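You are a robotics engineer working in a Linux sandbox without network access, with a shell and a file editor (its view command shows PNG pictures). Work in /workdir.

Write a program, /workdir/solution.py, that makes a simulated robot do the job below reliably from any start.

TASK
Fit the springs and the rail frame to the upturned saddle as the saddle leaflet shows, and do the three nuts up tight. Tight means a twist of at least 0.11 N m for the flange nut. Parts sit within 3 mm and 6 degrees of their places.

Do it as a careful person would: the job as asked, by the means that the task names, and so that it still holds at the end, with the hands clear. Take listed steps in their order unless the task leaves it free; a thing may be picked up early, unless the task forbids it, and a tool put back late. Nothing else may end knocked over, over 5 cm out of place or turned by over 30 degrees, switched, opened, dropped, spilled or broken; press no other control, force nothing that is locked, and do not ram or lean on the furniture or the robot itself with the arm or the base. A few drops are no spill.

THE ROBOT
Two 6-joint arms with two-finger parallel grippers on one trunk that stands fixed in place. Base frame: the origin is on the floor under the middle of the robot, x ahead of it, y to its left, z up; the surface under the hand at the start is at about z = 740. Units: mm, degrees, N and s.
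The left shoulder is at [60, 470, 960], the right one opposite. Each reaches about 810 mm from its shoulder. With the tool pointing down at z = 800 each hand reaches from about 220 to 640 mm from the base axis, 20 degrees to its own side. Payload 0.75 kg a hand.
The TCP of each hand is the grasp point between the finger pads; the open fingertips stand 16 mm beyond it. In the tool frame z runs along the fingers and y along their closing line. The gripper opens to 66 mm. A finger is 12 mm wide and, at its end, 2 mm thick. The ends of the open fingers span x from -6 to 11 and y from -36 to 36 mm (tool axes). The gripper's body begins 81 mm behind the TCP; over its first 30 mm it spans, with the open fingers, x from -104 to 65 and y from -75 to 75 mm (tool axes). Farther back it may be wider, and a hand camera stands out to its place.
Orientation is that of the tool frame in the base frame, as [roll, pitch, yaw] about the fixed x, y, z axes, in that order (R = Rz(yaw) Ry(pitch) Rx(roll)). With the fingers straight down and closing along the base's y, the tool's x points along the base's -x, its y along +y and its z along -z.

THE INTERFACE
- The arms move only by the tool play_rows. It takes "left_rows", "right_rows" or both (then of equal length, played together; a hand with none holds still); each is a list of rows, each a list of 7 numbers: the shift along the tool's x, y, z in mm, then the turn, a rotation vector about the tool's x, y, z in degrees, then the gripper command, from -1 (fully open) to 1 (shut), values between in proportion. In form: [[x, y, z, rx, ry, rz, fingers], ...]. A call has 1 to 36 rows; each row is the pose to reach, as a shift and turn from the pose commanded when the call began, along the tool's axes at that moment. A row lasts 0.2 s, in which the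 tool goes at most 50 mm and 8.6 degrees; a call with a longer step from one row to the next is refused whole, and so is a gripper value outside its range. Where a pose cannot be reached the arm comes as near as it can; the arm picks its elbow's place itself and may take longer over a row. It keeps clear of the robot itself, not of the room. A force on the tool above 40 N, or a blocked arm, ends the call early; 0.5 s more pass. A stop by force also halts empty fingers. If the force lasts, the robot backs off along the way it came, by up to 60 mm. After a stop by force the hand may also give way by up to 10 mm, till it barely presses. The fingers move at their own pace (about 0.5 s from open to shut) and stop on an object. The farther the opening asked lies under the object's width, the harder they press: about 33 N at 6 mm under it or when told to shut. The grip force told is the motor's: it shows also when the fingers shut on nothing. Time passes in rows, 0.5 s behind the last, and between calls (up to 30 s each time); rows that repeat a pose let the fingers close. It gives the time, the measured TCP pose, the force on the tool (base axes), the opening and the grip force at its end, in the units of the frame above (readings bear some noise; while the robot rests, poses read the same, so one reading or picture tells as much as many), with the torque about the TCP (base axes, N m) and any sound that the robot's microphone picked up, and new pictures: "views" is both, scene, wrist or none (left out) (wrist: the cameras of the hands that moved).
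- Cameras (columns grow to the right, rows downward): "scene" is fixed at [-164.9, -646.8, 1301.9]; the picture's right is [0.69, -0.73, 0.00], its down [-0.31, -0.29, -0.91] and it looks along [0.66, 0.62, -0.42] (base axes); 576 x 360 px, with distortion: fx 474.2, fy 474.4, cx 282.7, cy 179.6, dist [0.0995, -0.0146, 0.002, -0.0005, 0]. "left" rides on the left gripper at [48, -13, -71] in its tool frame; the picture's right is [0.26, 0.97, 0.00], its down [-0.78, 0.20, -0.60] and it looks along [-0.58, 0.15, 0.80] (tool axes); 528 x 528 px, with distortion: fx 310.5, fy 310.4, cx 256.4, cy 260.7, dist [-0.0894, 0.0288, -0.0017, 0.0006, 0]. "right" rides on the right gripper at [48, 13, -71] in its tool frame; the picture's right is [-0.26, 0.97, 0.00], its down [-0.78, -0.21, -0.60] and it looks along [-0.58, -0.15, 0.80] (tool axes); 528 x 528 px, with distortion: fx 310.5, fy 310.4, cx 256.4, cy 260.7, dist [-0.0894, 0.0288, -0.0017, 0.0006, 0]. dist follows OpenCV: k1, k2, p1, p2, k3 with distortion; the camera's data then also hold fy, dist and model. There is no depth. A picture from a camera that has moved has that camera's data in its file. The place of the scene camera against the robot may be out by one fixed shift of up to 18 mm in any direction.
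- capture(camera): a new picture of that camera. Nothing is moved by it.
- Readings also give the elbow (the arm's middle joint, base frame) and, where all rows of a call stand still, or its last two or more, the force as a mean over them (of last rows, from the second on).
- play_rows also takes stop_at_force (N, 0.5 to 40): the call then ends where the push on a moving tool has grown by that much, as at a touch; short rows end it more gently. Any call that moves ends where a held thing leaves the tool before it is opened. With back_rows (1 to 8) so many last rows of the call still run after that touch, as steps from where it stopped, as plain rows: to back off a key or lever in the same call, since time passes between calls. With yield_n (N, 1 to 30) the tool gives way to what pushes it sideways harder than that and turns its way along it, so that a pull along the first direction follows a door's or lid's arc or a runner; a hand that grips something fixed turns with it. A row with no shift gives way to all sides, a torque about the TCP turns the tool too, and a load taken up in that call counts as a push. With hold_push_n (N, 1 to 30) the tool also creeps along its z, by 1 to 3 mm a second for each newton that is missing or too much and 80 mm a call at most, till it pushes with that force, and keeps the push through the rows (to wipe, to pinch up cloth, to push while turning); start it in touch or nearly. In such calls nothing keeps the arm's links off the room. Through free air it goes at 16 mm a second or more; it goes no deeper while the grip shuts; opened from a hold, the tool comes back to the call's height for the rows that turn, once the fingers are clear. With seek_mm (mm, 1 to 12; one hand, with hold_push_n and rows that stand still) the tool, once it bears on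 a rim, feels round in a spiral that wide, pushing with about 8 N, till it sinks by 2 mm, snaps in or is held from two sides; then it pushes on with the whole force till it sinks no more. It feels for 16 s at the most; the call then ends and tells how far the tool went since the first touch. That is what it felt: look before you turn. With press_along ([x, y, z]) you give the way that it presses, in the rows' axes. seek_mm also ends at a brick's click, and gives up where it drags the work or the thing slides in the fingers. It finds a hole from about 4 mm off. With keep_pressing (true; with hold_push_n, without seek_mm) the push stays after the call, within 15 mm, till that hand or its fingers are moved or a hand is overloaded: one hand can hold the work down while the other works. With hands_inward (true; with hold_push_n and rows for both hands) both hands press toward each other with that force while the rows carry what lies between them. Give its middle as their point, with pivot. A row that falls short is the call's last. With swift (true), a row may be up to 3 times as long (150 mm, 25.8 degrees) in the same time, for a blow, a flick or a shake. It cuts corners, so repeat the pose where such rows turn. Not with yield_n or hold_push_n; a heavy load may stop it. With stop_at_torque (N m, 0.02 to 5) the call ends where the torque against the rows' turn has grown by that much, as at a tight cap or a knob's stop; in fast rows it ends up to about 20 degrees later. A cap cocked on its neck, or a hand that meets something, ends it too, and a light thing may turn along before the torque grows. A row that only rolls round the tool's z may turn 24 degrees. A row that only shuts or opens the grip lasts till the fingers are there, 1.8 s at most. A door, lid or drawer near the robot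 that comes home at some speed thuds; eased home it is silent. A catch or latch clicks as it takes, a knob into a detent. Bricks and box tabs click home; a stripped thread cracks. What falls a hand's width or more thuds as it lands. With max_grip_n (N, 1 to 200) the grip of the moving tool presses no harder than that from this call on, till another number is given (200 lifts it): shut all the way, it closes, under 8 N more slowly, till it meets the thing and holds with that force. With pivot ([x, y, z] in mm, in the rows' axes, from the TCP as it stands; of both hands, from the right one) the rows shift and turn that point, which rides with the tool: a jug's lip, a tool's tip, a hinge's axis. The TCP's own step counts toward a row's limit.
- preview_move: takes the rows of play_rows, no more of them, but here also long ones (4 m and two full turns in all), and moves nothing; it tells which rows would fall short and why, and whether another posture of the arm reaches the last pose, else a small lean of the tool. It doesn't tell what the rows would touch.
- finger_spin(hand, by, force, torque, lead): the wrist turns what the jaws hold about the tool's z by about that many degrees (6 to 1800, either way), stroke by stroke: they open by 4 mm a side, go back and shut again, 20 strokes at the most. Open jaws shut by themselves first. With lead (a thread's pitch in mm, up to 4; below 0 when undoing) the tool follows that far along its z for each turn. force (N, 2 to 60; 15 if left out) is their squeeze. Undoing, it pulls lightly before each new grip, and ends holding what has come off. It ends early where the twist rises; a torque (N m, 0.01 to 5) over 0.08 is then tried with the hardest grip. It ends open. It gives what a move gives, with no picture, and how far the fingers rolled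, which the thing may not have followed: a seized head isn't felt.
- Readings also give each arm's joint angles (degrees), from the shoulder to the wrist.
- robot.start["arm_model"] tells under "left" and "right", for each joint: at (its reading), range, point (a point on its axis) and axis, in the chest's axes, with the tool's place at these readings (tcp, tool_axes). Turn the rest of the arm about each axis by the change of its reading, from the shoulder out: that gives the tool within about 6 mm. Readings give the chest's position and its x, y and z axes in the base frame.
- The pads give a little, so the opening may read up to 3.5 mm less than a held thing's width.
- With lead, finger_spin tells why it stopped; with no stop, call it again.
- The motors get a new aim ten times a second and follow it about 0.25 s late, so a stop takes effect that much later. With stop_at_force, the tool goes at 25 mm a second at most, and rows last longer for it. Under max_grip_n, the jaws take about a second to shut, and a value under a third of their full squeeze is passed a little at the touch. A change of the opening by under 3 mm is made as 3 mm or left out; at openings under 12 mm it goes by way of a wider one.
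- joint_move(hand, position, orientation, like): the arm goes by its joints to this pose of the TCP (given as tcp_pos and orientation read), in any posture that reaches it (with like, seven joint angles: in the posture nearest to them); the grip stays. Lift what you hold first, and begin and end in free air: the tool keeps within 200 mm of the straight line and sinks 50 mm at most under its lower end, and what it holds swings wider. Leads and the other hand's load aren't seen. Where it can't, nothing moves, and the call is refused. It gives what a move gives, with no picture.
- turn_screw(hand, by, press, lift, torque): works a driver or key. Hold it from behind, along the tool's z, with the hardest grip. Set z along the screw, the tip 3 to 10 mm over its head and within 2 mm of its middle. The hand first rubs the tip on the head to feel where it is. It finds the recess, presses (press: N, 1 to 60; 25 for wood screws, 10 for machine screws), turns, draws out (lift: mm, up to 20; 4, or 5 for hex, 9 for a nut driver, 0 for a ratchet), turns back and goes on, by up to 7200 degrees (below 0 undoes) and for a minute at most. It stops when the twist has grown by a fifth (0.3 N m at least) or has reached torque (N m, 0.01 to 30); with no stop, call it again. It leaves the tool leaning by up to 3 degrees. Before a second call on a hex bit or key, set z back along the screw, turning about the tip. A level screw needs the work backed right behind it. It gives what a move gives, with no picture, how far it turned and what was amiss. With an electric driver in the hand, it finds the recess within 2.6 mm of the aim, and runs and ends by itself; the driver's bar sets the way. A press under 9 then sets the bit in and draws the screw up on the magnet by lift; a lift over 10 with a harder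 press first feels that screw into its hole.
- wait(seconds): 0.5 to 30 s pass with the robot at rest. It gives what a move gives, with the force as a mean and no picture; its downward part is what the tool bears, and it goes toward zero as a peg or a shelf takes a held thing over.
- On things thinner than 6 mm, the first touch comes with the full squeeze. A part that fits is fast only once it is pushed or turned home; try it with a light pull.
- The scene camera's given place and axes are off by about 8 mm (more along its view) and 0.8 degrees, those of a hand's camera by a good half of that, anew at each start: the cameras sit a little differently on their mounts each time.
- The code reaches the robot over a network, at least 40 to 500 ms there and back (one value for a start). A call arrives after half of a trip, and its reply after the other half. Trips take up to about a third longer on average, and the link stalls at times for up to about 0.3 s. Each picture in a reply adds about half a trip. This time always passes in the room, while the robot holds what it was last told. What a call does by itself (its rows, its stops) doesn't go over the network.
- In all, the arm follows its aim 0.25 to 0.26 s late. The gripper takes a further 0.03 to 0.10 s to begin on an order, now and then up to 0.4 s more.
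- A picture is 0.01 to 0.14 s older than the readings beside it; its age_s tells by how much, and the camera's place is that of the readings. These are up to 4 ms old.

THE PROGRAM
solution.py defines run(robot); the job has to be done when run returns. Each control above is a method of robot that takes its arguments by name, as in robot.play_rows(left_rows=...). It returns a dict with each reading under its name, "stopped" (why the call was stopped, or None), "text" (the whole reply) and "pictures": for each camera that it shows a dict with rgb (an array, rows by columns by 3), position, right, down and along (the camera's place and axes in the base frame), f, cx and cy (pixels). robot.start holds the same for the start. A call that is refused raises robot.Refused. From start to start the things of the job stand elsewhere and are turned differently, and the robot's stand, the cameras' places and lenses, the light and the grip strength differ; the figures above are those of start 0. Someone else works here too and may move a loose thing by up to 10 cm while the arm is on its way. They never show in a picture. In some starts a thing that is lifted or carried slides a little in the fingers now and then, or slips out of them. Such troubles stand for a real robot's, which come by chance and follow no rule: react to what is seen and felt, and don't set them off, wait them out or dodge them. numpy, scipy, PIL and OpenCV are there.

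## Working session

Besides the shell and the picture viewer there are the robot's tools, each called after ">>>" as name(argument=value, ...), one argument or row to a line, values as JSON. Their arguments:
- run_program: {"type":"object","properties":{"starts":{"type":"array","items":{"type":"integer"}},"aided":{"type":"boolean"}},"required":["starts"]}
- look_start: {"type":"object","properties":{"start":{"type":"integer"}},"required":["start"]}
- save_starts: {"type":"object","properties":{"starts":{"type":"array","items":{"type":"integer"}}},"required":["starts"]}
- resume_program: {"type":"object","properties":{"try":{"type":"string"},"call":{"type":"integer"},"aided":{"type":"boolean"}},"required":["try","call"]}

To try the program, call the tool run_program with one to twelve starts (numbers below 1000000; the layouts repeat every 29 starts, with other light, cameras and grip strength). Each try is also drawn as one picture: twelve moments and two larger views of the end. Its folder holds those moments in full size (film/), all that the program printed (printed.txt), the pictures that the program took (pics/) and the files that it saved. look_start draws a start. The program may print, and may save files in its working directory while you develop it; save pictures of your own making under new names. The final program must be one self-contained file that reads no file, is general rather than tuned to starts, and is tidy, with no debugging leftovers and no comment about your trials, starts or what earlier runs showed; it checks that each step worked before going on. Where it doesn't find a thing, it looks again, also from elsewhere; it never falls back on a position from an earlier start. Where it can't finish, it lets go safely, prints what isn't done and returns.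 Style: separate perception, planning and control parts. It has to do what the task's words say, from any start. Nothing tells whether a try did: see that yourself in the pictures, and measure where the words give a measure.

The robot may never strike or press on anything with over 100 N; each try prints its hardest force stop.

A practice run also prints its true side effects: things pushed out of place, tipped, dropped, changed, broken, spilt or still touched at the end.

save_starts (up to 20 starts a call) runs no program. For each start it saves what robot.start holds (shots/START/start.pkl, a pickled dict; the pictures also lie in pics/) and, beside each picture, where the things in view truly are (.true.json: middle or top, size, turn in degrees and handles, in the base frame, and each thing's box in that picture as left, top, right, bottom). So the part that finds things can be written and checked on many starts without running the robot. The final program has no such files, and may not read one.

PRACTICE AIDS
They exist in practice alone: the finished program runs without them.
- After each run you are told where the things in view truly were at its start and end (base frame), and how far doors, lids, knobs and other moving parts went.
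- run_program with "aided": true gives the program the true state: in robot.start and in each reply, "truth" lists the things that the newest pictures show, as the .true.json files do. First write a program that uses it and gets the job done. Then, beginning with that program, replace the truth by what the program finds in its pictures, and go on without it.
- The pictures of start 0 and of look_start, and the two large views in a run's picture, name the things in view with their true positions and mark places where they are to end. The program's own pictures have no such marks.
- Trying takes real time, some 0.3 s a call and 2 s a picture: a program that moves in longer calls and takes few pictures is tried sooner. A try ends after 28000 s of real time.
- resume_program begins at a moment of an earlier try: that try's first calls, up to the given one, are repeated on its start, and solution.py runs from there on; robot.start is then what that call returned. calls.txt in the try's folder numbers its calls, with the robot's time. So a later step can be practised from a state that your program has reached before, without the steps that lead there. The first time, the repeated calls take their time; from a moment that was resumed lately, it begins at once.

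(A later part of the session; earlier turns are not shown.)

```bash
cd /workdir && cat src/50_kinematics.py src/60_scene.py
```

```text
# ======================================================================================
# The arm as a linkage, and how far it truly is from where its motors read
# ======================================================================================


def spin(axis, angle):
    cos, sin = np.cos(np.radians(angle)), np.sin(np.radians(angle))
    a, b = (axis + 1) % 3, (axis + 2) % 3
    matrix = np.zeros(np.shape(angle) + (3, 3))
    matrix[..., axis, axis] = 1
    matrix[..., a, a], matrix[..., a, b], matrix[..., b, a], matrix[..., b, b] = cos, -sin, sin, cos
    return matrix


def read_pose(reply, side):
    angles = Rotation.from_euler("xyz", reply[side + "_orientation"], degrees=True)
    return pose(reply[side + "_tcp_pos"], angles.as_matrix())


class Linkage:
    """Joints: waist, shoulder, elbow, forearm roll, wrist pitch and tool roll; all zero is stretched out."""

    AXES, LISTED = (2, 1, 1, 0, 1, 0), [0, 1, 3, 4, 5, 6]
    TOOL = np.array([[0, 0, 1], [0, 1, 0], [-1, 0, 0]], float)

    def __init__(self, start, side):
        model = start["arm_model"][side]
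        chest = pose(start["chest position"], np.array(start["chest axes"], float).T)
        points, tcp = carry(chest, model["point"])[self.LISTED], carry(chest, model["tcp"])
        self.shoulder = points[1]
        upper, fore, hand = (length(a - b) for a, b in ((points[2], points[1]), (points[4], points[2]),
                                                        (tcp, points[4])))
        self.links = (0.0, upper, fore, 0.0, hand, 0.0)
        joints = self.solve(read_pose(start, side))
        axes = np.array(model["axis"], float)[self.LISTED] @ chest[:3, :3].T
        signs = np.sign(np.sum(axes * self.chain(joints)[2], 1))
        travel = np.array(model["range"], float)[self.LISTED] - np.array(model["at"])[self.LISTED, None]
        self.low, self.high = np.sort(joints[:, None] + signs[:, None] * travel, 1).T

    def chain(self, joints):
        """The tool's pose, and a point and the direction of each joint's axis."""
        rotation, place, points, axes = np.eye(3), self.shoulder, [], []
        for axis, angle, link in zip(self.AXES, joints, self.links):
            points.append(place)
            axes.append(rotation[:, axis])
            rotation = rotation @ spin(axis, angle)
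            place = place + link * rotation[:, 0]
        return pose(place, rotation @ self.TOOL), np.array(points), np.array(axes)

    def tool(self, joints):
        return self.chain(joints)[0]

    def solve(self, tools):
        """The joints for a pose or a stack of poses; beyond reach the elbow is straight."""
        _, upper, fore, _, hand, _ = self.links
        x, y, z = (tools[..., :3, 3] - hand * tools[..., :3, 2] - self.shoulder).T
        elbow = np.arccos(np.clip((x * x + y * y + z * z - upper ** 2 - fore ** 2) / (2 * upper * fore), -1, 1))
        lift = np.arctan2(z, np.hypot(x, y)) + np.arctan2(fore * np.sin(elbow), upper + fore * np.cos(elbow))
        waist, shoulder, elbow = np.degrees([np.arctan2(y, x), -lift, elbow])
        rest = spin(1, -shoulder - elbow) @ spin(2, -waist) @ tools[..., :3, :3] @ self.TOOL.T
        wrist = np.degrees([np.arctan2(rest[..., 1, 0], -rest[..., 2, 0]), np.arccos(np.clip(rest[..., 0, 0], -1, 1)),
                            np.arctan2(rest[..., 0, 1], rest[..., 0, 2])])
        return np.array([waist, shoulder, elbow, *wrist]).T


class ArmErrors:
    """A Kalman filter from motor readings to the camera's true pose on the board.

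    Its states: each joint's fixed offset, each joint's wandering offset, a twist of the arm's base
    and a twist of the camera's mount.
    """

    OFFSET, WANDER, BASE, MOUNT = (slice(6 * k, 6 * k + 6) for k in range(4))
    OFFSET_SIGMA = np.array([1.5, 1.0, 1.0, 3.0, 2.5, 3.0])
    WANDER_SIGMA = np.array([0.12, 0.15, 0.2, 0.3, 0.3, 0.3])
    BASE_SIGMA = np.array([15.0, 15.0, 3.0, 0.1, 0.1, 2.0])
    MOUNT_SIGMA = np.array([3.0, 3.0, 3.0, 0.4, 0.4, 0.4])
    PICTURE_SIGMA = np.array([0.05, 0.05, 0.05, 0.02, 0.02, 0.02])

    def __init__(self, linkage, mount, base):
        self.linkage, self.mount, self.base = linkage, mount, base
        self.offset, self.wander = np.zeros(6), np.zeros(6)
        self.covariance = np.diag(np.r_[self.OFFSET_SIGMA, self.WANDER_SIGMA, self.BASE_SIGMA, self.MOUNT_SIGMA] ** 2)

    def camera(self, joints):
        return self.base @ self.linkage.tool(joints + self.offset + self.wander) @ self.mount

    def joints_for(self, camera):
        return self.linkage.solve(inverse(self.base) @ camera @ inverse(self.mount)) - self.offset - self.wander

    def moved(self, change):
        """A move makes the wandering offsets less sure; what they were is kept for the short run."""
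        way = length(change[:3]) + 0.3 * length(change[3:])
        kept = np.exp(-way / 60 - 0.02 - 0.04 * np.minimum(np.abs(change) / 0.3, 1))
        self.wander = self.wander * kept
        fade = np.ones(24)
        fade[self.WANDER] = kept
        self.covariance *= np.outer(fade, fade)
        self.covariance[self.WANDER, self.WANDER] += np.diag((1 - kept ** 2) * self.WANDER_SIGMA ** 2)

    def doubting_base(self, shift, angle):
        """A copy that allows for a board that has been pushed."""
        errors = copy.copy(self)
        errors.covariance = self.covariance.copy()
        errors.covariance[self.BASE, self.BASE] += np.diag([shift, shift, 0, 0, 0, angle]) ** 2
        return errors

    def _slopes(self, joints):
        tool, points, axes = self.linkage.chain(joints + self.offset + self.wander)
        tool, points, axes = self.base @ tool, carry(self.base, points), axes @ self.base[:3, :3].T
        eye = carry(tool, self.mount[:3, 3])
        by_joint = np.c_[np.radians(np.cross(axes, eye - points)), axes].T
        by_base = np.eye(6)
        by_base[:3, 3:] = np.radians(np.cross(np.eye(3), eye)).T
        return np.c_[by_joint, by_joint, by_base, np.kron(np.eye(2), tool[:3, :3])]

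    def spread(self, joints):
        slopes = self._slopes(joints)
        return np.linalg.cholesky(slopes @ self.covariance @ slopes.T + np.diag(self.PICTURE_SIGMA ** 2))

    def learn(self, joints, fit):
        prior = (fit.spread @ fit.spread.T)[:6, :6]
        gain = self.covariance @ self._slopes(joints).T @ np.linalg.inv(prior)
        step = gain @ (fit.spread @ fit.steps)[:6]
        self.covariance = self.covariance - gain @ (prior - fit.covariance[:6, :6]) @ gain.T
        self.offset, self.wander = self.offset + step[self.OFFSET], self.wander + step[self.WANDER]
        self.base = nudged(np.eye(4), step[self.BASE]) @ self.base
        self.mount = nudged(self.mount, step[self.MOUNT])
        rest = twist_between(self.camera(joints), fit.pose)
        self.base = shifted(self.base, rest[:3])


# ======================================================================================
# Perception: finding the saddle and the parts, and keeping track of them
# ======================================================================================

Sighting = namedtuple("Sighting", "pose share count")
STANDING_SPRING_SHARE = 0.43    # of its outline; a spring on its side can pass for a standing one up to this


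def evidence_layer(picture, name, gap=7):
    """From 0 to 1, how much each pixel looks like grey metal, brass, or coils up to `gap` pixels apart."""
    if (name, gap) not in picture.evidence:
        if name == "brass":
            layer = (picture.warm - picture.wood - 0.08) / 0.2
        elif name == "grey":
            layer = (picture.wood - picture.warm - 0.06) / 0.14
        else:
            warmth, pattern = picture.coil_layers(gap)
            busy = np.clip((cv2.blur(pattern, (5, 5)) - 0.08) / 0.12, 0, 1)
            grey = np.clip((picture.wood - warmth - 0.06) / 0.14, 0, 1)
            layer = grey * (busy if name == "coil" else 1 - 0.6 * busy)
        picture.evidence[name, gap] = np.clip(layer, 0, 1).astype(np.float32)
    return picture.evidence[name, gap]


class Map:
    """What some pictures show over a rectangle of the board's plane, level by level."""

    CELL, LEVEL, MARGIN = 2.0, 3.0, 56

    def __init__(self, pictures, low, high):
        self.pictures, self.low, self.levels = pictures, np.asarray(low, float), {}
        self.shape = np.ceil(np.subtract(high, low) / self.CELL).astype(int)
        cells = np.stack(np.meshgrid(*(np.arange(-self.MARGIN, n + self.MARGIN) for n in self.shape), indexing="ij"), -1)
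        self.grid = self.low + self.CELL * cells

    def level(self, name, z):
        key = name, round(z / self.LEVEL)
        if key not in self.levels:
            points = np.dstack([self.grid, np.full(self.grid.shape[:2], key[1] * self.LEVEL)])
            total, weight = np.zeros((2, *points.shape[:2]), np.float32)
            for picture in self.pictures:
                pixels = picture.project(points)
                nearness = picture.shows(pixels) * (200 / np.linalg.norm(points - picture.eye, axis=-1)) ** 2
                total += nearness * picture.sample(evidence_layer(picture, name), pixels)
                weight += nearness
            self.levels[key] = total / np.maximum(weight, 1e-6), (weight > 0).astype(np.float32)
        return self.levels[key]

    def _mean(self, name, probes):
        total, seen = np.zeros((2, *self.shape), np.float32)
        for x, y, z in probes:
            i, j = np.clip(np.rint(np.array([x, y]) / self.CELL).astype(int) + self.MARGIN, 0, 2 * self.MARGIN)
            values, shown = self.level(name, z)
            total += values[i:i + self.shape[0], j:j + self.shape[1]]
            seen += shown[i:i + self.shape[0], j:j + self.shape[1]]
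        return total / np.maximum(seen, 0.75 * len(probes))

    def peaks(self, name, inside, outside, attitudes, count, apart):
        """The best poses, with their scores, among the attitudes shifted anywhere in the rectangle."""
        scores = np.array([self._mean(name, carry(attitude, inside)) - self._mean(name, carry(attitude, outside))
                           for attitude in attitudes])
        which, best = scores.argmax(0), scores.max(0)
        places = self.grid[self.MARGIN:-self.MARGIN, self.MARGIN:-self.MARGIN]
        found = []
        for _ in range(count):
            cell = np.unravel_index(best.argmax(), best.shape)
            found.append((float(best[cell]), shifted(attitudes[which[cell]], np.r_[places[cell], 0])))
            best[np.linalg.norm(places - places[cell], axis=-1) < apart] = -1
        return found


def saddle_guesses(picture):
    """Poses of the saddle that would explain a picture whose own pose is as the motors read it."""
    plate = Prism(PLATE, 0, 0, IRON)
    grid = np.array([(x, y, PLATE_TOP) for x in range(-72, 73, 12) for y in range(62, 110, 9)], float)
    core = np.all([plate.covers(grid + shift) for shift in circle(6) * 4], 0)
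    nose = [(x, y, PLATE_TOP) for x in (-11, 11) for y in (-104, -92, -79)]
    leather = [(x, y, PLATE_TOP) for x, y in mirrored([(0, 57), (20, 51), (40, 45), (60, 40), (0, 30), (0, 0), (0, -30),
                                                       (0, -60), (30, 120), (60, 115), (85, 98), (96, 70), (25, -90)])]
    picture.wood = float(np.median(picture.warm[picture.free]))
    seen = Map([picture], picture.eye[:2] - (120, 380), picture.eye[:2] + (380, 380))
    attitudes = [flat_pose(0, 0, TABLE_Z + BOARD_THICKNESS, yaw) for yaw in np.arange(-30, 31, 3)]
    return seen.peaks("grey", np.r_[grid[core], nose], np.array(leather), attitudes, 6, 14)


class Scene:
    """What is known of the board, the saddle and the parts."""

    LOW, HIGH = -BOARD_HALF - (75, 60), BOARD_HALF + (45, 60)
    SLIDES = np.eye(6)[:, [0, 1, 5]]
    BARE_WOOD = np.array([(x, y, 0) for x in range(-140, 141, 14) for y in range(-360, 361, 14)
                          if abs(y) > 140 or abs(x + 25) > 65 + 0.5 * max(y + 20, 0)], float)

    def __init__(self):
        self.board, self.saddle = board_body(), saddle_body()
        self.loose, self.fitted = [], []
        self.shunned = []       # pairs of an arm and a pose of its tool at which a move has failed
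        self.surroundings, self.saddle_doubt = surroundings(), np.diag([0.5, 0.5, 0.2]) ** 2

    def bodies(self, but=None):
        return [body for body in [self.board, self.saddle] + self.loose + self.fitted if body is not but]

    def obstacles(self, but=None):
        """Balls (x, y, z, radius) that cover everything standing on the table."""
        return np.concatenate([self.surroundings] + [np.c_[body.surface()] for body in self.bodies(but)])

    def in_saddle(self, points):
        return self.saddle.solids[0].outer.covers(carry(inverse(self.saddle.pose), points))

    def judge_wood(self, picture, otherwise):
        pixels = picture.project(self.BARE_WOOD)
        pixels = pixels[picture.shows(pixels)]
        picture.wood = float(np.median(picture.sample(picture.warm, pixels[None]))) if len(pixels) > 25 else otherwise

    def locate_camera(self, picture, spread, held=lambda camera: []):
        """Fits the camera's pose and, with it, where the saddle has slid to between its pegs."""
        def sight(camera, saddle):
            picture.pose = camera
            riding = [self.saddle.at(saddle)] + [part.at(saddle @ part.place) for part in self.fitted if part.sharp]
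            lying = [body for body in [self.board] + self.loose if body.sharp]
            edges = clear_edges(picture, riding + lying, [body for body in self.bodies() if not body.sharp] + held(camera))
            return [(edges, np.c_[-edges.slopes(picture.eye),
                                  edges.slopes(saddle[:3, 3]) * (edges.owners < len(riding))[:, None]])]

        start = picture.pose
        fit = Fit(sight, [start, self.saddle.pose], block_diag(spread, self.SLIDES @ np.linalg.cholesky(self.saddle_doubt)))
        picture.pose = start
        return fit

    def follow_saddle(self, fit):
        self.saddle.pose = fit.poses[1]
        for part in self.fitted:
            part.pose = self.saddle.pose @ part.place
        self.saddle_doubt = self.SLIDES.T @ fit.covariance[6:, 6:] @ self.SLIDES + np.diag([0.15, 0.15, 0.06]) ** 2

    def add_fitted(self, part, place):
        """A nut keeps the yaw that it was seen to have."""
        yaw = bearing((inverse(self.saddle.pose) @ part.pose)[:3, 0]) if part.kind is NUT else 0.0
        part.place = place @ flat_pose(0, 0, 0, yaw)
        part.pose = self.saddle.pose @ part.place
        self.fitted.append(part)

    def saddle_touched(self):
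        self.saddle_doubt = self.saddle_doubt + np.diag([1.2, 1.2, 0.6]) ** 2

    def refit(self, part, pictures, shift=2.0, rise=1.0, tilt=1.0, yaw=4.0):
        """The part's pose from pictures, near where it is thought to be."""
        spread = np.diag([shift, shift, rise, tilt, tilt, yaw if part.kind.period else 0.0])
        if part.lying:
            spread[5, 5] = yaw
        middle = carry(part.pose, (0, 0, part.kind.height / 2)) - part.pose[:3, 3]
        spread[:3] += np.radians(np.cross(middle, spread[3:].T)).T
        return fit_body(part, pictures, self.bodies(but=part), spread)

    def pin_down(self, part, pictures, doubt):
        """As refit, but a part that rests in one of the usual ways is put just so: a picture tells depth poorly."""
        if part.lying and not part.sharp:
            return find_lying_spring(part, pictures)
        best = free = self.refit(part, pictures, doubt, doubt / 2, doubt / 2 + 0.5, doubt)
        shift, best_share = 1.5 if part.sharp else 3.0, 0.0
        spread = self.SLIDES * (shift, shift, 3.0 if part.kind.period else 0.0)
        for where in resting_poses(Part(part.kind, free.pose), pictures[0].eye):
            rise, tilt = abs(where[2, 3] - free.pose[2, 3]), angle_between(where[:3, 2], free.pose[:3, 2])
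            needed = 0.6 if not part.sharp else 0.8 if rise < 4 and tilt < 7 else 0.92
            if rise < 15 and tilt < (17 if part.sharp else 28):
                fit = fit_body(part.at(where), pictures, self.bodies(but=part), spread)
                if fit.share > max(best_share, needed * free.share):
                    best, best_share = fit, fit.share
        return best

    def find_on_saddle(self, part, picture):
        """The pose of a part near where it ought to be on the saddle; None if the picture does not show it there."""
        kind = part.kind
        if kind is LOWER_CUP:
            return part.pose if shows_rings(part, picture, self.saddle) else None
        fit = self.refit(part, [picture], 1.5, 3.0, 3.0, 20.0 if kind is NUT else 1.0)
        pixels = picture.project(carry(fit.pose, kind.inside))
        pixels = pixels[picture.shows(pixels)]
        filling = picture.sample(evidence_layer(picture, kind.evidence), pixels[None]).mean() if len(pixels) > 4 else 0.0
        return fit.pose if (fit.share + filling) / 2 > 1.2 * kind.least_share else None

    def discover(self, kinds, pictures, low, high, wanted):
        """Adds to the loose parts up to `wanted` of these look-alike kinds that the pictures show in a rectangle."""
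        kind, seen, found = kinds[0], Map(pictures, low, high), []
        for attitudes in resting_attitudes(kind):
            peaks = seen.peaks(kind.evidence, kind.inside, kind.outside, attitudes, wanted + 6, kind.radius / 2 + 8)
            guesses = [(score, Part(kind, where)) for score, where in peaks if score > kind.least_score]
            guesses = [guess for guess in guesses if not self.overlaps(guess[1])]
            for score, part in guesses[:wanted + (3 if kind.evidence == "coil" else 1)]:
                views = best_views(part, pictures)
                if views and kind is LOWER_CUP and not shows_spigot(part, views):
                    part = Part(UPPER_CUP, part.pose)
                if views and part.kind in kinds:
                    if not part.lying:
                        part.pose = self.refit(part, views, 4.0, 4.0, 5.0, 20.0 if kind is NUT else 5.0).pose
                    fit = self.pin_down(part, views, 3.0)
                    part.pose = fit.pose
                    if fit.count >= 25 and fit.share > part.kind.least_share:
                        share = min(fit.share, STANDING_SPRING_SHARE + 0.02) if part.lying else fit.share
                        part.doubtful = share < part.kind.least_share + (0.05 if part.sharp else 0.25)
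                        found.append((share + (0.5 if part.sharp else 0.1) * score, part))
        added = []
        for _, part in sorted(found, key=lambda entry: -entry[0]):
            if len(added) < wanted and not self.overlaps(part):
                added.append(part)
                self.loose.append(part)
        return added

    def overlaps(self, part):
        """Whether something known stands where the part would be."""
        core = carry(part.pose, part.kind.inside)
        studs = carry(self.saddle.pose, STUD_TIPS)
        plate = carry(self.saddle.pose, [(x, y, 0) for x in range(-72, 73, 12) for y in (66, 80, 94)])
        posts = np.array([solid.centre for solid in self.board.solids if isinstance(solid, Disc)])
        if part.kind is not FRAME and np.linalg.norm((np.r_[studs, plate, posts] - core.mean(0))[:, :2], axis=1).min() < 11:
            return True
        for other in self.loose + self.fitted:
            gaps = np.linalg.norm((core[:, None] - carry(other.pose, other.kind.inside))[..., :2], axis=2).min(1)
            middle = length((core.mean(0) - carry(other.pose, other.kind.inside).mean(0))[:2])
            if np.mean(gaps < 6) > 0.5 or (other.kind.period == 0 and middle < other.kind.radius):
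                return True
        return False


def shows_spigot(cup, pictures):
    """Whether a cup has the ring of a spigot on its upper side; the other side is quite plain."""
    spokes = circle(32)[:, None] * np.arange(8.5, 18.1, 0.5)[:, None] + 7 * Z_AXIS
    marks = [0.0]
    for picture in pictures:
        pixels = picture.project(carry(cup.pose, spokes))
        values = cv2.blur(np.log(picture.sample(picture.bright, pixels)), (1, 3))[picture.shows(pixels).all(1)]
        plain = np.linspace(values[:, :3].mean(1), values[:, -3:].mean(1), values.shape[1]).T
        marks += list(np.abs(values - plain).max(1))
    return np.median(marks) > 0.055


def find_lying_spring(spring, pictures):
    """A spring on its side mirrors the table at its flanks, so it is found by the band of lights along its back."""
    kind = spring.kind
    middle, axis = carry(spring.pose, kind.height / 2 * Z_AXIS), unit(spring.pose[:3, 2] * (1, 1, 0))
    grid = np.array(list(itertools.product(np.linspace(-1, 1, 31), np.linspace(-1, 1, 15))))
    band, share, count = np.all(np.abs(grid) < (0.75, 0.45), 1), 0.0, 0
    layers = [evidence_layer(picture, "coil", int(np.clip(2100 / length(picture.eye - middle), 7, 21))) for picture in pictures]
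    for _ in range(5):
        middle[2] = floor_height(middle) + kind.radius
        offsets = grid * (kind.height / 2 + 6, kind.radius + 3) @ np.array([axis, np.cross(Z_AXIS, axis)])
        shown, weights = np.zeros((2, len(grid)))
        for picture, layer in zip(pictures, layers):
            pixels = picture.project(middle + offsets + 0.3 * kind.radius * Z_AXIS)
            shown += picture.shows(pixels)
            weights += picture.shows(pixels) * picture.sample(layer, pixels[None])[0]
        weights /= np.maximum(shown, 1)
        share, count = 0.6 * weights[band].sum() / max(np.count_nonzero(shown[band]), 1), np.count_nonzero(shown)
        if np.mean(shown[band] > 0) < 0.97 or share < 0.1:
            break
        middle += np.average(offsets, 0, weights)
        longest = np.linalg.eigh(np.cov(offsets.T, aweights=weights))[1][:, -1]
        axis = longest * np.sign(longest @ axis)
    rotation = turn(swing(spring.pose[:3, 2], axis)) @ spring.pose[:3, :3]
    return Sighting(pose(middle - axis * kind.height / 2, rotation), share, count)


def shows_rings(cup, picture, saddle):
    """Whether the faint rims of a lower cup stand out on the plate, which is of the same iron."""
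    contrasts = []
    for radius, z in ((21.0, 3.0), (12.8, 9.0)):
        spokes = carry(cup.pose, circle(48)[:, None] * (radius + np.linspace(-3.75, 3.75, 31))[:, None] + z * Z_AXIS)
        pixels, sights = picture.project(spokes), spokes[:, 15] - picture.eye
        hidden = [struck < np.linalg.norm(sights, axis=1) - 12 for _, struck in saddle.strikes(picture.eye, unit(sights))]
        clear = picture.shows(pixels).all(1) & ~np.any(hidden, 0)
        values = np.log(picture.sample(picture.bright, pixels))
        slopes = np.abs(cv2.blur(values[:, 2:] - values[:, :-2], (1, 3)))[clear]
        contrasts.append(np.median(slopes[:, 10:19].max(1) / (np.median(slopes, 1) + 0.002)) if clear.sum() > 10 else 0.0)
    return np.mean(contrasts) > max(1.7, 330 / length(picture.eye - cup.pose[:3, 3]))


def sits(where, place):
    """Whether a part is at its place, as far as a picture can tell."""
    miss = twist_between(where, place)
    return length(miss[:2]) < 3.5 and abs(miss[2]) < 3.5 and angle_between(where[:3, 2], place[:3, 2]) < 6


def resting_poses(part, eye):
    """Poses of rest that look like the part's own from the eye: square on a support, or leaning off the board's edge."""
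    kind = part.kind
    mark = kind.height * (0.5 if part.sharp else 1.0) * Z_AXIS      # the point of it that is seen best
    sight, upright = carry(part.pose, mark) - eye, turn(swing(part.pose[:3, 2], Z_AXIS)) @ part.pose[:3, :3]

    def on_sight(rotation, z):
        lever = rotation @ mark
        return pose(eye + sight * (z + lever[2] - eye[2]) / sight[2] - lever, rotation)

    def overhang(where):
        return np.r_[where[:2, 3] - np.clip(where[:2, 3], -BOARD_HALF, BOARD_HALF), 0]

    for z in {z for _, _, z in SEATS.get(kind, ())} | (set() if kind is FRAME else {0.0, -BOARD_THICKNESS}):
        where = on_sight(upright, z)
        if support_height(kind, where[:3, 3]) == z and (z >= 0 or length(overhang(where)) > kind.radius - 3):
            yield where
    if kind is LARGE_SPRING:
        away = unit(overhang(on_sight(upright, -6)))
        where = on_sight(turn(LEAN * np.cross(Z_AXIS, away)) @ upright, kind.radius * np.sin(np.radians(LEAN)) - BOARD_THICKNESS)
        if 5 < length(overhang(where)) < kind.radius + 3:
            yield where


def resting_attitudes(kind):
    """Groups of poses, over the origin, in which a part of that kind may lie."""
    if kind is FRAME:
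        return [[flat_pose(0, 0, 0, yaw) @ FRAME_LYING for yaw in range(0, 360, 3)], [pose((0, 0, FRAME_ON_POSTS[2, 3]))]]
    if kind.evidence == "coil":
        on_side = pose((-kind.height / 2, 0, kind.radius - 3), turn(90 * Y_AXIS))
        return [[pose((0, 0, z)) for z in (0, -BOARD_THICKNESS)], [flat_pose(0, 0, 0, yaw) @ on_side for yaw in range(0, 180, 15)]]
    yaws = range(0, 180, 4) if kind is BRACE else [0]
    return [[flat_pose(0, 0, z, yaw) for yaw in yaws for z in (0, 7)]]


def best_views(part, pictures, count=3):
    """The pictures that show the most of a part, and largest."""
    points = carry(part.pose, part.kind.inside)
    shares = [np.mean(picture.shows(picture.project(points))) for picture in pictures]
    worth = [share ** 2 / length(picture.eye - points.mean(0)) for share, picture in zip(shares, pictures)]
    return [pictures[k] for k in np.argsort(worth)[::-1][:count] if shares[k] > 0.45]
```

```bash
cd /workdir && cat src/30_picture.py
```

```text
class Body:
    """Solids that move as one. Its pose is None while its place is unknown."""

    def __init__(self, solids, where=None):
        self.solids, self.pose = solids, where
        self.sharp = solids[0].look != COIL     # whether its outline is fine enough to steer by

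    def outline(self, eye):
        local = carry(inverse(self.pose), eye)
        pieces = [solid.outline(local) for solid in self.solids]
        looks = np.repeat([solid.look for solid in self.solids], [len(points) for points, _ in pieces])
        points, normals = (np.concatenate(column) for column in zip(*pieces))
        return carry(self.pose, points), normals @ self.pose[:3, :3].T, looks

    def strikes(self, eye, rays):
        local, turned = carry(inverse(self.pose), eye), rays @ self.pose[:3, :3]
        return [(solid.look, solid.strike(local, turned)) for solid in self.solids]

    def surface(self):
        points, radii = (np.concatenate(column) for column in zip(*(solid.surface() for solid in self.solids)))
        return carry(self.pose, points), radii

    def at(self, where):
        return Body(self.solids, where)


# ======================================================================================
# Perception: pictures, their edges, and poses fitted to the edges
# ======================================================================================


class Picture:
    """A hand camera's picture. Its pose (x right, y down, z along the view) is set from outside."""

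    def __init__(self, data):
        self.size = np.array(np.shape(data["rgb"])[1::-1])
        self.focal = np.array([data["f"], data.get("fy", data["f"])], float)
        self.centre = np.array([data["cx"], data["cy"]], float)
        self.dist = np.array(data.get("dist", np.zeros(5)), float)
        self.pose = np.eye(4)
        self.free = np.ones(self.size[::-1], bool)      # where the fingers are not
        self.wood, self.evidence = 0.4, {}              # the warmth of the board in it; layers made from that
        red, green, blue = cv2.split(cv2.GaussianBlur(np.asarray(data["rgb"], np.float32), (0, 0), 0.6))
        self.bright, self.blue = (red + green) / 2 + 12, blue + 12

    @property
    def eye(self):
        return self.pose[:3, 3]

    @cached_property
    def warm(self):
        """High on brass, middling on wood and leather, low on iron and steel, in light and shade alike."""
        return np.log(self.bright / self.blue)

    def coil_layers(self, width):
        """With gaps of that many pixels closed: the warmth, and the depth of the fine pattern."""
        brush = cv2.getStructuringElement(cv2.MORPH_ELLIPSE, (int(width) | 1,) * 2)
        level = np.log(self.bright + 12)
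        pattern = cv2.morphologyEx(level, cv2.MORPH_CLOSE, brush) - cv2.morphologyEx(level, cv2.MORPH_OPEN, brush)
        return cv2.morphologyEx(self.warm, cv2.MORPH_OPEN, brush), pattern

    def project(self, points):
        """Pixels of points; points that are not well ahead of the lens land far outside."""
        local = (np.asarray(points, float) - self.eye) @ self.pose[:3, :3]
        depth = np.maximum(local[..., 2], 1e-3)
        x, y = local[..., 0] / depth, local[..., 1] / depth
        r2 = x * x + y * y
        ahead = r2 < 2.6
        x, y, r2 = np.where(ahead, x, 0), np.where(ahead, y, 0), np.where(ahead, r2, 0)
        k1, k2, p1, p2, k3 = self.dist
        gain = 1 + r2 * (k1 + r2 * (k2 + r2 * k3))
        bent = np.stack([x * gain + 2 * p1 * x * y + p2 * (r2 + 2 * x * x),
                         y * gain + 2 * p2 * x * y + p1 * (r2 + 2 * y * y)], -1)
        return np.where(ahead[..., None], bent * self.focal + self.centre, -1e4)

    def rays(self, pixels):
        matrix = np.array([[self.focal[0], 0, self.centre[0]], [0, self.focal[1], self.centre[1]], [0, 0, 1]])
        flat = cv2.undistortPointsIter(np.asarray(pixels, float).reshape(-1, 1, 2), matrix, self.dist,
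                                       None, None, (cv2.TERM_CRITERIA_COUNT, 12, 0)).reshape(-1, 2)
        return unit(np.c_[flat, np.ones(len(flat))]) @ self.pose[:3, :3].T

    def framed(self, pixels, border=4):
        return np.all((pixels >= border) & (pixels < self.size - 1 - border), -1)

    def shows(self, pixels):
        column, row = np.moveaxis(np.clip(np.rint(pixels), 0, self.size - 1).astype(int), -1, 0)
        return self.framed(pixels) & self.free[row, column]

    @staticmethod
    def sample(layer, pixels):
        pixels = pixels.astype(np.float32)
        return cv2.remap(layer, pixels[..., 0], pixels[..., 1], cv2.INTER_LINEAR, borderMode=cv2.BORDER_REPLICATE)

    def edge_strength(self, pixels, looks, grain):
        """Along each row of pixels (half a grain apart, going outward): how much it looks like that edge."""
        def slope(layer, relative):
            values = self.sample(layer, pixels)
            return (values[:, 2:] - values[:, :-2]) / (cv2.blur(values, (21, 1))[:, 1:-1] + 8 if relative else 1)

        def soft(layer):
            return cv2.GaussianBlur(layer, (0, 0), 0.7 * grain)

        rise = coil = wire = slope(self.bright, True)
        warming = rise - slope(self.blue, True)
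        contrast = 0.3 * np.abs(rise)
        if np.any((looks == COIL) | (looks == WIRE)):
            warmth, pattern = self.coil_layers(np.clip(7 * grain, 7, 25))
            coil = 1.5 * slope(soft(warmth), False) - 0.4 * slope(soft(pattern), False)
            shine = np.log(self.sample(soft(self.blue), pixels) + 20)
            wire = 0.5 * (shine - cv2.blur(shine, (15, 1)))[:, 1:-1]
        return np.choose(looks[:, None], [rise, -rise, warming + 0.4 * rise + 0.5 * contrast,
                                          1.3 * warming + contrast * np.clip(1 + 40 * warming, 0, 1),
                                          -1.3 * warming + contrast * np.clip(1 - 40 * warming, 0, 1),
                                          coil, wire, rise, np.abs(rise)])


class Edges:
    """Outline points in one picture, each with the edges found across it."""

    CANDIDATES, FAINTEST, CLEAR = 3, 0.02, 0.07

    def __init__(self, picture, points, normals, looks, owners=None):
        self.picture, self.points, self.normals, self.looks, self.owners = picture, points, normals, looks, owners
        self.pixels = picture.project(points)
        across = (picture.project(points + 0.05 * normals) - self.pixels) / 0.05
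        scale, rough = np.maximum(np.linalg.norm(across, axis=1), 1e-3), (looks == COIL) | (looks == WIRE)
        self.grain = max(1.0, 0.9 * np.median(scale[rough])) if rough.any() else 1.0    # springs have no fine outline
        self.scale = scale / np.where(rough, self.grain, 1.0)
        self.across = across / self.scale[:, None]

    def search(self, reach):
        """The offsets of the strongest edges within reach (pixels), and the trust in each."""
        if not len(self.points):
            return np.zeros((2, 0, self.CANDIDATES))
        steps = np.arange(-2 * reach - 8, 2 * reach + 9) / 2
        strength = self.picture.edge_strength(self.pixels[:, None] + steps[:, None] * self.across[:, None],
                                              self.looks, self.grain)
        strength = cv2.GaussianBlur(strength, (5, 1), 1.0)[:, 6:-6]
        before, here, after = strength[:, :-2], strength[:, 1:-1], strength[:, 2:]
        peaks = np.where((here >= before) & (here > after) & (here > self.FAINTEST), here, 0)
        places = steps[8:-8] + 0.25 * (after - before) / np.maximum(2 * here - before - after, 1e-9)
        best = np.argsort(-peaks, axis=1)[:, :self.CANDIDATES]
        strengths = np.take_along_axis(peaks, best, 1)
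        trust = np.minimum(strengths / self.CLEAR, 1) * np.sqrt(strengths / np.maximum(strengths[:, :1], 1e-6))
        return np.where(strengths > 0, np.take_along_axis(places, best, 1), 1e3), trust

    def slopes(self, centre):
        """Pixels that the outline moves per mm of shift and per degree of turn about centre."""
        return self.scale[:, None] * np.c_[self.normals, np.radians(np.cross(self.points - centre, self.normals))]


def clear_edges(picture, bodies, others):
    """The bodies' outlines where they are in the picture, unhidden and not inside their own body."""
    outlines = [body.outline(picture.eye) for body in bodies]
    owners = np.repeat(np.arange(len(bodies)), [len(outline[0]) for outline in outlines])
    points, normals, looks = (np.concatenate(column) for column in zip(*outlines))
    keep = np.flatnonzero(picture.shows(picture.project(points)))
    depth = np.linalg.norm(points[keep] - picture.eye, axis=1)
    beside = points[keep] + normals[keep] * (0.7 + 2.0 * depth / picture.focal[0])[:, None]
    rays, clear = unit(beside - picture.eye), np.ones(len(keep), bool)
    for index, body in enumerate(list(bodies) + list(others)):
        for look, struck in body.strikes(picture.eye, rays):
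            alike = (looks[keep] == look) & (look != LIGHT) & ((owners[keep] == index) | (look == COIL))
            behind = (struck > depth - 0.5) | ((looks[keep] >= WIRE) & (owners[keep] == index))
            clear &= behind & ~(alike & np.isfinite(struck))
    against_room = (rays[:, 2] > -0.25) & (looks[keep] < COIL)      # the room may be of any colour
    looks[keep[against_room]] = CREASE
    keep = keep[clear]
    return Edges(picture, points[keep], normals[keep], looks[keep], owners[keep])


class Fit:
    """The poses near `starts` whose outlines lie best on edges.

    sight(*poses) gives pairs of Edges and their slopes; the columns of `spread` are one-sigma twists.
    share: the part of the outline that lies on an edge; count: its points; covariance: of the twists.
    """

    GUESSES, POINT_WEIGHT = 500, 0.7

    def __init__(self, sight, starts, spread):
        self.sight, self.starts, self.spread = sight, starts, spread
        self.steps, self.information = np.zeros(spread.shape[1]), np.eye(spread.shape[1])
        self.share, self.count = 0.0, 0
        reach = self._look(None)
        if reach > 5:
            self._search(reach)
            self._look(5)
        for tolerances in ((3.0, 2.0, 1.5), (1.2, 1.0, 1.0)):
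            if self.count:
                self.steps = self._descend(self.steps, tolerances)
                self._look(4)
        if self.count:
            self.steps = self._descend(self.steps, (1.0, 1.0))
            self.share = float(np.mean(self._match(self.steps[None], 1.5)[1]))
        self.pose = self.poses[0]
        self.covariance = spread @ np.linalg.inv(self.information) @ spread.T
        self.support = self.share * self.count

    @property
    def poses(self):
        return [nudged(start, twist) for start, twist in zip(self.starts, (self.spread @ self.steps).reshape(-1, 6))]

    def _look(self, reach):
        self.origin = self.steps
        views = self.sight(*self.poses)
        self.slopes = np.concatenate([slopes for _, slopes in views]) @ self.spread
        self.count = len(self.slopes)
        if not self.count:
            return 0
        reach = reach or int(np.clip(2.5 * np.percentile(np.linalg.norm(self.slopes, axis=1), 85) + 1, 4, 40))
        self.offsets, self.trust = np.concatenate([edges.search(reach) for edges, _ in views], 1)
        return reach

    def _match(self, steps, tolerance, every=1):
        misses = self.offsets[::every] - ((steps - self.origin) @ self.slopes[::every].T)[..., None]
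        weights = self.trust[::every] / (1 + (misses / tolerance) ** 2) ** 2
        best = np.argmax(weights, -1)[..., None]
        return np.take_along_axis(misses, best, -1)[..., 0], np.take_along_axis(weights, best, -1)[..., 0]

    def _descend(self, steps, tolerances):
        for tolerance in tolerances:
            misses, weights = (row[0] for row in self._match(steps[None], tolerance))
            weights = weights * self.POINT_WEIGHT / tolerance ** 2
            self.information = np.eye(len(steps)) + self.slopes.T @ (self.slopes * weights[:, None])
            steps = steps + np.linalg.solve(self.information, self.slopes.T @ (weights * misses) - steps)
        return steps

    def _search(self, reach):
        guesses = np.random.default_rng(0).normal(0, 1.15, (self.GUESSES, len(self.steps)))
        guesses[0] = 0
        wide = 1.5 + reach / 6
        scores = self._match(guesses, wide, 1 + self.count // 250)[1].sum(1)
        tolerances = np.geomspace(wide, 1.5, 7)
        ends = np.array([self._descend(guess, tolerances) for guess in guesses[np.argsort(-scores)[:8]]])
        self.steps = ends[np.argmax(self._match(ends, 2.0)[1].sum(1) - 0.5 * np.sum(ends ** 2, 1))]


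def fit_body(body, pictures, others, spread):
    def sight(where):
        views = [clear_edges(picture, [body.at(where)], others) for picture in pictures]
        return [(edges, edges.slopes(where[:3, 3])) for edges in views]

    return Fit(sight, [body.pose], spread)
```

```bash
cd /workdir && cat src/70_planning.py
```

```text
# ======================================================================================
# Planning: where the tool goes
# ======================================================================================

DOWN = np.diag([-1.0, 1.0, -1.0])
LEAST_ELBOW = 24.0


def tool_at(tip, yaw, pitch=0.0):
    """The tool with its fingertips at a point, pointing down and by `pitch` toward `yaw`."""
    rotation = spin(2, yaw) @ spin(1, -pitch) @ DOWN
    return pose(tip - rotation @ FINGERTIP, rotation)


def raised(poses, height):
    return pose((0, 0, height)) @ poses


def excess(values, scale):
    return (np.maximum(values, 0) / scale) ** 2


def strain(arm, tools):
    """How awkward a pose, or each of a stack of poses, is for an arm: 0 is easy, infinite out of reach."""
    joints = arm.joints_for(tools)
    room = np.minimum(joints - arm.linkage.low, arm.linkage.high - joints)
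    _, _, elbow, forearm, wrist, roll = joints.T
    on_base = inverse(arm.errors.base) @ tools
    corners = on_base[..., :3, :3] @ arm.hand.corners.T + on_base[..., :3, 3:]
    off_stand = np.maximum(corners[..., 0, :] - STAND_FRONT, corners[..., 2, :] - STAND_TOP).min(-1)
    reachable = (elbow > LEAST_ELBOW) & (wrist > 14) & (room.min(-1) > 4) & (np.abs(forearm) < 110) & (off_stand > 10)
    cost = excess(45 - elbow, 20) + excess(40 - wrist, 15) + excess(30 - room[..., 5], 25) + (roll / 150) ** 2
    return np.where(reachable, cost + excess(28 - off_stand, 10), np.inf)


def outward(arm, point):
    return bearing(np.subtract(point, arm.shoulder))


def viewpoint(arm, point, distance, turn_by=0.0, lean=-5.0):
    """A pose from which the hand's camera sees the point well clear of the fingers."""
    def option(pitch):
        rotation = tool_at(np.zeros(3), outward(arm, point) + turn_by, pitch)[:3, :3]
        tool = pose(point - rotation @ (arm.mount[:3, 3] * (1, 0, 1) + distance * unit((-0.36, 0, 0.93))), rotation)
        return strain(arm, tool) + ((pitch - lean) / 20) ** 2, tool

    cost, tool = min((option(pitch) for pitch in range(-10, 46, 5)), key=lambda entry: entry[0])
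    return tool if np.isfinite(cost) else None


def straight_path(arm, start, end):
    """Joint angles along a straight line of the fingertips. The wrist turns the way its joints allow."""
    first, last = arm.joints_for(start), arm.joints_for(end)
    tips = carry(start, FINGERTIP), carry(end, FINGERTIP)
    count = 2 + int(max(length(tips[1] - tips[0]) / 8, np.abs(last - first).max() / 2))
    twist = twist_between(start, end)
    path = []
    for share in np.linspace(0, 1, count):
        blend = first + share * (last - first)
        near = length(twist[3:]) < 20 and abs(last[5] - first[5]) < 90
        rotation = turn(share * twist[3:]) @ start[:3, :3] if near else arm.tool_for(blend)[:3, :3]
        joints = arm.joints_for(pose(tips[0] + share * (tips[1] - tips[0]) - rotation @ FINGERTIP, rotation))
        usable = np.abs(joints - blend)[3:].max() < 45 and joints[2] > 12 and abs(joints[5]) < 174
        if not usable:
            return [first + share * (last - first) for share in np.linspace(0, 1, count)]
        path.append(joints)
    return path


def paced(linkage, path, step, swing_step):
    """The path cut into rows of at most so many mm and degrees, with a soft start and end."""
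    tools = [linkage.tool(joints) for joints in path]
    twists = np.array([twist_between(a, b) for a, b in zip(tools, tools[1:])])
    costs = np.maximum(np.linalg.norm(twists[:, :3], axis=1) / step, np.linalg.norm(twists[:, 3:], axis=1) / swing_step)
    marks = np.r_[0, np.cumsum(costs + 1e-9)]
    speeds = next(speeds for speeds in (np.minimum(np.minimum(0.45 * np.arange(1, n + 1), 0.3 * np.arange(n, 0, -1)), 1)
                                        for n in itertools.count(1)) if speeds.sum() >= marks[-1])
    stops = np.cumsum(speeds) / speeds.sum() * marks[-1]
    return np.array([np.interp(stops, marks, column) for column in np.transpose(path)]).T


# ======================================================================================
# Planning: grips, room for the hand, and ways over the obstacles
# ======================================================================================

TIP_HALF_WIDTH = 5.5


def finger_points(corners, opening):
    return np.concatenate([(corners + shift) * mirror for mirror, shift in finger_frames(opening)])


def clearance(hand, tool, openings, balls, between=np.False_):
    """The least gap from the hand to the balls. The fingers ignore those under them or marked as `between`."""
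    local = carry(inverse(tool), balls[:, :3])
    gaps = [hull.distance(local) - balls[:, 3] for hull in hand.hulls]
    lowest = carry(tool, finger_points(FINGER_CORNERS[0], openings[0]))[:, 2].min()
    outer = (balls[:, 2] + balls[:, 3] > lowest - 0.8) & ~between
    for opening in openings:
        folded = np.c_[local[outer, 0], np.abs(local[outer, 1]) - opening / 2, local[outer, 2]]
        gaps += [hull.distance(folded) - balls[outer, 3] for hull in FINGER_HULLS]
    return float(np.concatenate(gaps + [[100.0]]).min())


def floor_gaps(tools, opening):
    """How high the fingers and the hand's body are over the board or the table, for each of a stack of poses."""
    def gaps(points):
        points = points @ tools[:, :3, :3].transpose(0, 2, 1) + tools[:, None, :3, 3]
        return (points[..., 2] - floor_height(points)).min(1)

    return gaps(finger_points(FINGER_CORNERS[0], opening)), gaps(np.r_[HANDS["left"].corners, HANDS["right"].corners])


def pinch(point, yaw, pitch):
    """The tool with the lowest corner of its fingertips level with a point between them."""
    return tool_at(point + TIP_HALF_WIDTH * abs(np.sin(np.radians(pitch))) * Z_AXIS, yaw, pitch)


class Grips:
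    """The ways to take a kind of part, as tool poses in its frame.

    spots: where it may be pinched, each with a cost. Grips of one family hold the part alike; `flats` are
    the yaws at which the fingers can close on it; leaning fingers reach `past` the spot.
    """

    def __init__(self, kind, width, spots, yaws=range(0, 360, 15), pitches=range(0, 41, 5), flats=None, own=None, past=0):
        self.width, tools, costs, families, usable = width, [], [], [], []
        for (index, (point, cost)), yaw, pitch in itertools.product(enumerate(spots), yaws, pitches):
            tool = pinch(point, yaw, pitch) @ pose(past * abs(np.sin(np.radians(pitch))) * Z_AXIS)
            if own is None or min(clearance(hand, tool, (width, width + Berth.SLACK), own) for hand in HANDS.values()) > 1:
                tools.append(tool)
                costs.append(cost + min((pitch / 25) ** 2, 3.0) + (2.5 if past and pitch < -5 else 0.0))
                families.append((index, pitch, yaw % kind.period if kind.period > 60 else 0))
                usable.append(flats is None or yaw in flats)
        self.tools, self.costs, self.usable = np.array(tools), np.array(costs), np.array(usable)
        self.family = np.unique(families, axis=0, return_inverse=True)[1].ravel()

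    def best_of_families(self, costs):
        best = np.full((self.family.max() + 1, len(costs)), np.inf)
        np.minimum.at(best, self.family, costs.T)
        return best.T


class Berth:
    """A pose at which a part is taken or left, going straight up or down by `rise`.

    costs: of each grip for each arm; taking, leaving: the least of each family for each arm.
    """

    SLACK = 12.0        # how much wider than the part the fingers are

    def __init__(self, arms, part, where, rise=40.0):
        self.arms, self.part, self.where, self.grips = arms, part, where, GRIPS[part.kind]
        self.tools, self.examined = where @ self.grips.tools, False
        fingers, body = floor_gaps(self.tools, self.grips.width + self.SLACK)
        low = np.where((body > 4) & (fingers > -1), excess(14 - body, 5), np.inf)
        self._set_costs(np.array([strain(arm, self.tools) + strain(arm, raised(self.tools, rise)) for arm in arms])
                        + low + self.grips.costs / 2)

    def _set_costs(self, costs):
        self.costs, self.taking_costs = costs, np.where(self.grips.usable, costs, np.inf)
        self.leaving, self.taking = (self.grips.best_of_families(each) for each in (costs, self.taking_costs))

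    def examine(self, scene):
        """Counts the want of room for the hand, and failures of like grips, into the costs."""
        kind, width, balls = self.part.kind, self.grips.width, scene.obstacles(but=self.part)
        apart = np.linalg.norm(balls[:, :2] - self.where[:2, 3], axis=1)
        near = (apart < 230) & (balls[:, 2] + balls[:, 3] > self.where[2, 3] - 25)
        beneath = apart[near] < (kind.radius + 3 if kind.period <= 60 and self.where[2, 2] > 0.7 else 0)
        balls, crowding = balls[near], np.full(self.costs.shape, np.inf)
        for which, index in np.argwhere(self.costs < min(self.costs.min() + 8, 15)):
            hand, tool = self.arms[which].hand, self.tools[index]
            gap = min(clearance(hand, raised(tool, z), (width, width + self.SLACK), balls, beneath) for z in (0, 14))
            failures = sum(arm is self.arms[which] and length(twist_between(tool, failed) / (40, 40, 40, 22, 22, 22)) < 1
                           for arm, failed in scene.shunned)
            crowding[which, index] = excess(12 - gap, 5) + excess(2 - gap, 1) + 2 * failures if gap > -1.5 else np.inf
        self._set_costs(self.costs + crowding)
        self.examined = True
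        return self

    def grip(self, costs, family):
        return self.grips.tools[np.argmin(np.where(self.grips.family == family, costs, np.inf))]


def on_axis(*levels):
    return [(z * Z_AXIS, cost) for z, cost in levels]


SPRING_PITCHES = [*range(-40, 66, 5), 80, 90]
GRIPS = {
    LOWER_CUP: Grips(LOWER_CUP, 42, on_axis((-3.5, 0), (0.4, 2))),
    UPPER_CUP: Grips(UPPER_CUP, 42, on_axis((2, 0))),
    LARGE_SPRING: Grips(LARGE_SPRING, 39, on_axis((34, 0), (44, 1)), pitches=SPRING_PITCHES, past=5),
    NOSE_SPRING: Grips(NOSE_SPRING, 23.5, on_axis((20, 0), (31, 1)), range(0, 360, 10), SPRING_PITCHES, past=5),
    BRACE: Grips(BRACE, 16, on_axis((-3.5, 0), (0.4, 2)), (0, 180), range(-20, 46, 5)),
    NUT: Grips(NUT, NUT_FLATS, on_axis((3.5, 0)), pitches=range(0, 31, 5), flats=range(30, 360, 60)),
    FRAME: Grips(FRAME, 28.8, [(TUBE * (1, 1, 0) + z * Z_AXIS, cost) for z, cost in ((6, 0), (14.5, 0.5))],
                 range(0, 360, 10), range(-15, 41, 5), own=np.c_[Body(FRAME.solids[:-1], np.eye(4)).surface()])}


class Move:
    """The best way for one arm to carry a part from one berth to another."""

    def __init__(self, source, target):
        totals = source.taking + target.leaving
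        which, self.family = np.unravel_index(np.argmin(totals), totals.shape)
        self.arm, self.source, self.target = source.arms[which], source, target
        self.grip = source.grip(source.taking_costs[which], self.family)
        self.goal = self.goal_at(target)

    def goal_at(self, berth):
        """The part's pose at a berth; a round part may be turned to suit the arm."""
        return berth.where @ berth.grip(berth.costs[berth.arms.index(self.arm)], self.family) @ inverse(self.grip)


def rests(scene, arms, part, count=120):
    """Berths on free parts of the board where a part can be set down."""
    kind, skyline = part.kind, Skyline(scene.obstacles(but=part), 8.0)
    yaws = range(0, kind.period, 20) if kind.period > 60 else [0]
    groups = [[flat_pose(0, 0, 0, yaw) @ (FRAME_LYING if kind is FRAME else np.eye(4)) for yaw in yaws]]
    if part.lying and not part.sharp:
        on_side = pose((-kind.height / 2, 0, kind.radius), turn(90 * Y_AXIS))
        groups.append([flat_pose(0, 0, 0, yaw) @ on_side for yaw in range(0, 360, 30)])
    outline = part.at(np.eye(4)).surface()[0][::3]

    def free(where):
        points = carry(where, outline)
        return (np.all(np.abs(points[:, :2]) < BOARD_HALF - 4) and skyline.shortfall(points * (1, 1, 0)) <= 8.0
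                and not scene.in_saddle(points).any())

    berths = []
    for attitudes in groups:
        poses = [shifted(attitude, (x, y, 0)) for attitude in attitudes
                 for x in range(-132, 133, 12) for y in range(-340, 341, 17)]
        shuffled = (poses[index] for index in np.random.default_rng(0).permutation(len(poses)))
        berths += [Berth(arms, part, where) for where in itertools.islice(filter(free, shuffled), count)]
    return berths


def cheapest_route(scene, layers):
    """The cost and the berths of the cheapest route through one berth of each layer."""
    for _ in range(25):
        costs, routes = np.zeros(len(layers[-1])), [[berth] for berth in layers[-1]]
        for here, there in reversed(list(zip(layers, layers[1:]))):
            onward = np.array([berth.leaving.ravel() for berth in there]) + costs[:, None]
            totals = np.array([berth.taking.ravel() for berth in here]) + onward.min(0)
            nexts = onward.argmin(0)[totals.argmin(1)]
            costs, routes = totals.min(1), [[berth] + routes[index] for berth, index in zip(here, nexts)]
        route = routes[costs.argmin()]
        if np.isinf(costs.min()) or all(berth.examined for berth in route):
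            return costs.min(), route
        for berth in {berth for berth in route if not berth.examined}:
            berth.examine(scene)
    return cheapest_route(scene, [[berth for berth in layer if berth.examined] for layer in layers])


def plan_move(scene, arms, parts, where, rise):
    """The first move that brings one of the parts toward a pose, and whether it gets there; None if none does."""
    detour, best_cost, best = 4.0, np.inf, None
    ends = [([Berth(arms, part, start).examine(scene) for start in part.like_poses()],
             [Berth(arms, part, where, rise).examine(scene)]) for part in parts]
    for stops in range(3):
        for sources, targets in ends:
            if best_cost > detour * stops + 1.5:
                between = [rests(scene, arms, sources[0].part)] * stops if stops else []
                cost, route = cheapest_route(scene, [sources, *between, targets]) if all(between) else (np.inf, None)
                if cost + detour * stops < best_cost:
                    best_cost, best = cost + detour * stops, (Move(*route[:2]), stops == 0)
    return best


class Strokes:
    """The best way to turn a nut: an arm whose hand leans by `pitch` and swings clockwise from `first` to `last`."""

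    DEPTH, SPARE, OPENING = 4.0, 12, 27.0       # the fingertips over the nut's foot; spare yaw at both ends

    def __init__(self, scene, arms, nut):
        self.cost, balls = np.inf, scene.obstacles(but=nut)
        foot = nut.pose[:3, 3] - (NUT_SEATS - NUT_SLIDES) * Z_AXIS
        beneath = np.linalg.norm(balls[:, :2] - foot[:2], axis=1) < 15
        for arm, pitch in itertools.product(arms, range(0, 40, 3)):
            yaws = outward(arm, foot) + np.arange(168, -169, -6)
            tools = np.array([pinch(foot + self.DEPTH * Z_AXIS, yaw, pitch) for yaw in yaws])
            costs = np.maximum(strain(arm, tools), strain(arm, raised(tools, 20)))
            for index in np.flatnonzero(np.isfinite(costs)):
                costs[index] += excess(6 - clearance(arm.hand, tools[index], (self.OPENING,), balls, beneath), 2)
            for sweep in (60, 120, 180, 240, 300):
                windows = np.lib.stride_tricks.sliding_window_view(costs, (sweep + 2 * self.SPARE) // 6 + 1).max(1)
                cost = windows.min() + 240 / sweep + (pitch / 20) ** 2 + pitch * sweep / 1500
                if cost < self.cost:
                    self.cost, self.arm, self.pitch = cost, arm, pitch
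                    self.first = yaws[windows.argmin()] - self.SPARE
                    self.last = self.first - sweep


class Skyline:
    """The height of whatever stands within a margin of each place."""

    CELL, LOW, SHAPE = 4.0, np.array([-420.0, -720.0]), (220, 360)

    def __init__(self, balls, margin, least=0.0):
        heights = np.full(self.SHAPE, least, np.float32)
        np.maximum.at(heights, self._cells(balls), balls[:, 2] + balls[:, 3])
        size = 2 * int((margin + 6) / self.CELL) + 1
        self.heights = cv2.dilate(heights, cv2.getStructuringElement(cv2.MORPH_ELLIPSE, (size, size))) + margin

    def _cells(self, points):
        return tuple(np.clip(np.rint((points[:, :2] - self.LOW) / self.CELL).astype(int), 0, np.array(self.SHAPE) - 1).T)

    def shortfall(self, points):
        return float((self.heights[self._cells(points)] - points[:, 2]).max())


def hand_points(hand, opening):
    """Points all over the lower side of the hand."""
    def edges(corners):
        return np.concatenate([along(a, b, 14) for a, b in itertools.combinations(corners, 2)] + [corners])

    return np.concatenate([finger_points(edges(corners), opening) for corners in FINGER_CORNERS]
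                          + [edges(corners) for corners in hand.pieces])


def way_over(arm, end, balls, margin):
    """Joint angles from where the arm is to a pose, arching over the obstacles with what it holds."""
    points = hand_points(arm.hand, arm.opening)
    if arm.held:
        points = np.r_[points, arm.held.at(arm.hold).surface()[0]]
    tools = np.array([arm.tool_for(joints) for joints in straight_path(arm, arm.tool, end)])
    skyline = Skyline(balls, margin, LARGE_SPRING.height - 5)
    heights = np.array([tool[2, 3] + max(skyline.shortfall(carry(tool, points)), 0) for tool in tools])
    heights = np.minimum(np.maximum.accumulate(heights), np.maximum.accumulate(heights[::-1])[::-1])
    run = np.r_[0, np.cumsum(np.linalg.norm(np.diff(tools[:, :2, 3], axis=0), axis=1))]
    heights = np.maximum(heights, (heights - 1.5 * np.abs(run[:, None] - run)).max(1))
    tools = [within_reach(arm, raised(tool, height - tool[2, 3])) for tool, height in zip(tools, heights)]
    return [arm.joints, *(arm.joints_for(tool) for tool in tools), arm.joints_for(end)]


def within_reach(arm, tool):
    """The pose, leaned outward about the fingertips as far as the arm needs to reach it."""
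    tip = carry(tool, FINGERTIP)
    axis = np.cross(unit((tip - arm.shoulder) * (1, 1, 0)), Z_AXIS)
    leaned = (turned_about(tool, tip, angle * axis) for angle in range(0, 40))
    return next((option for option in leaned if arm.joints_for(option)[2] > LEAST_ELBOW - 4), tool)
```

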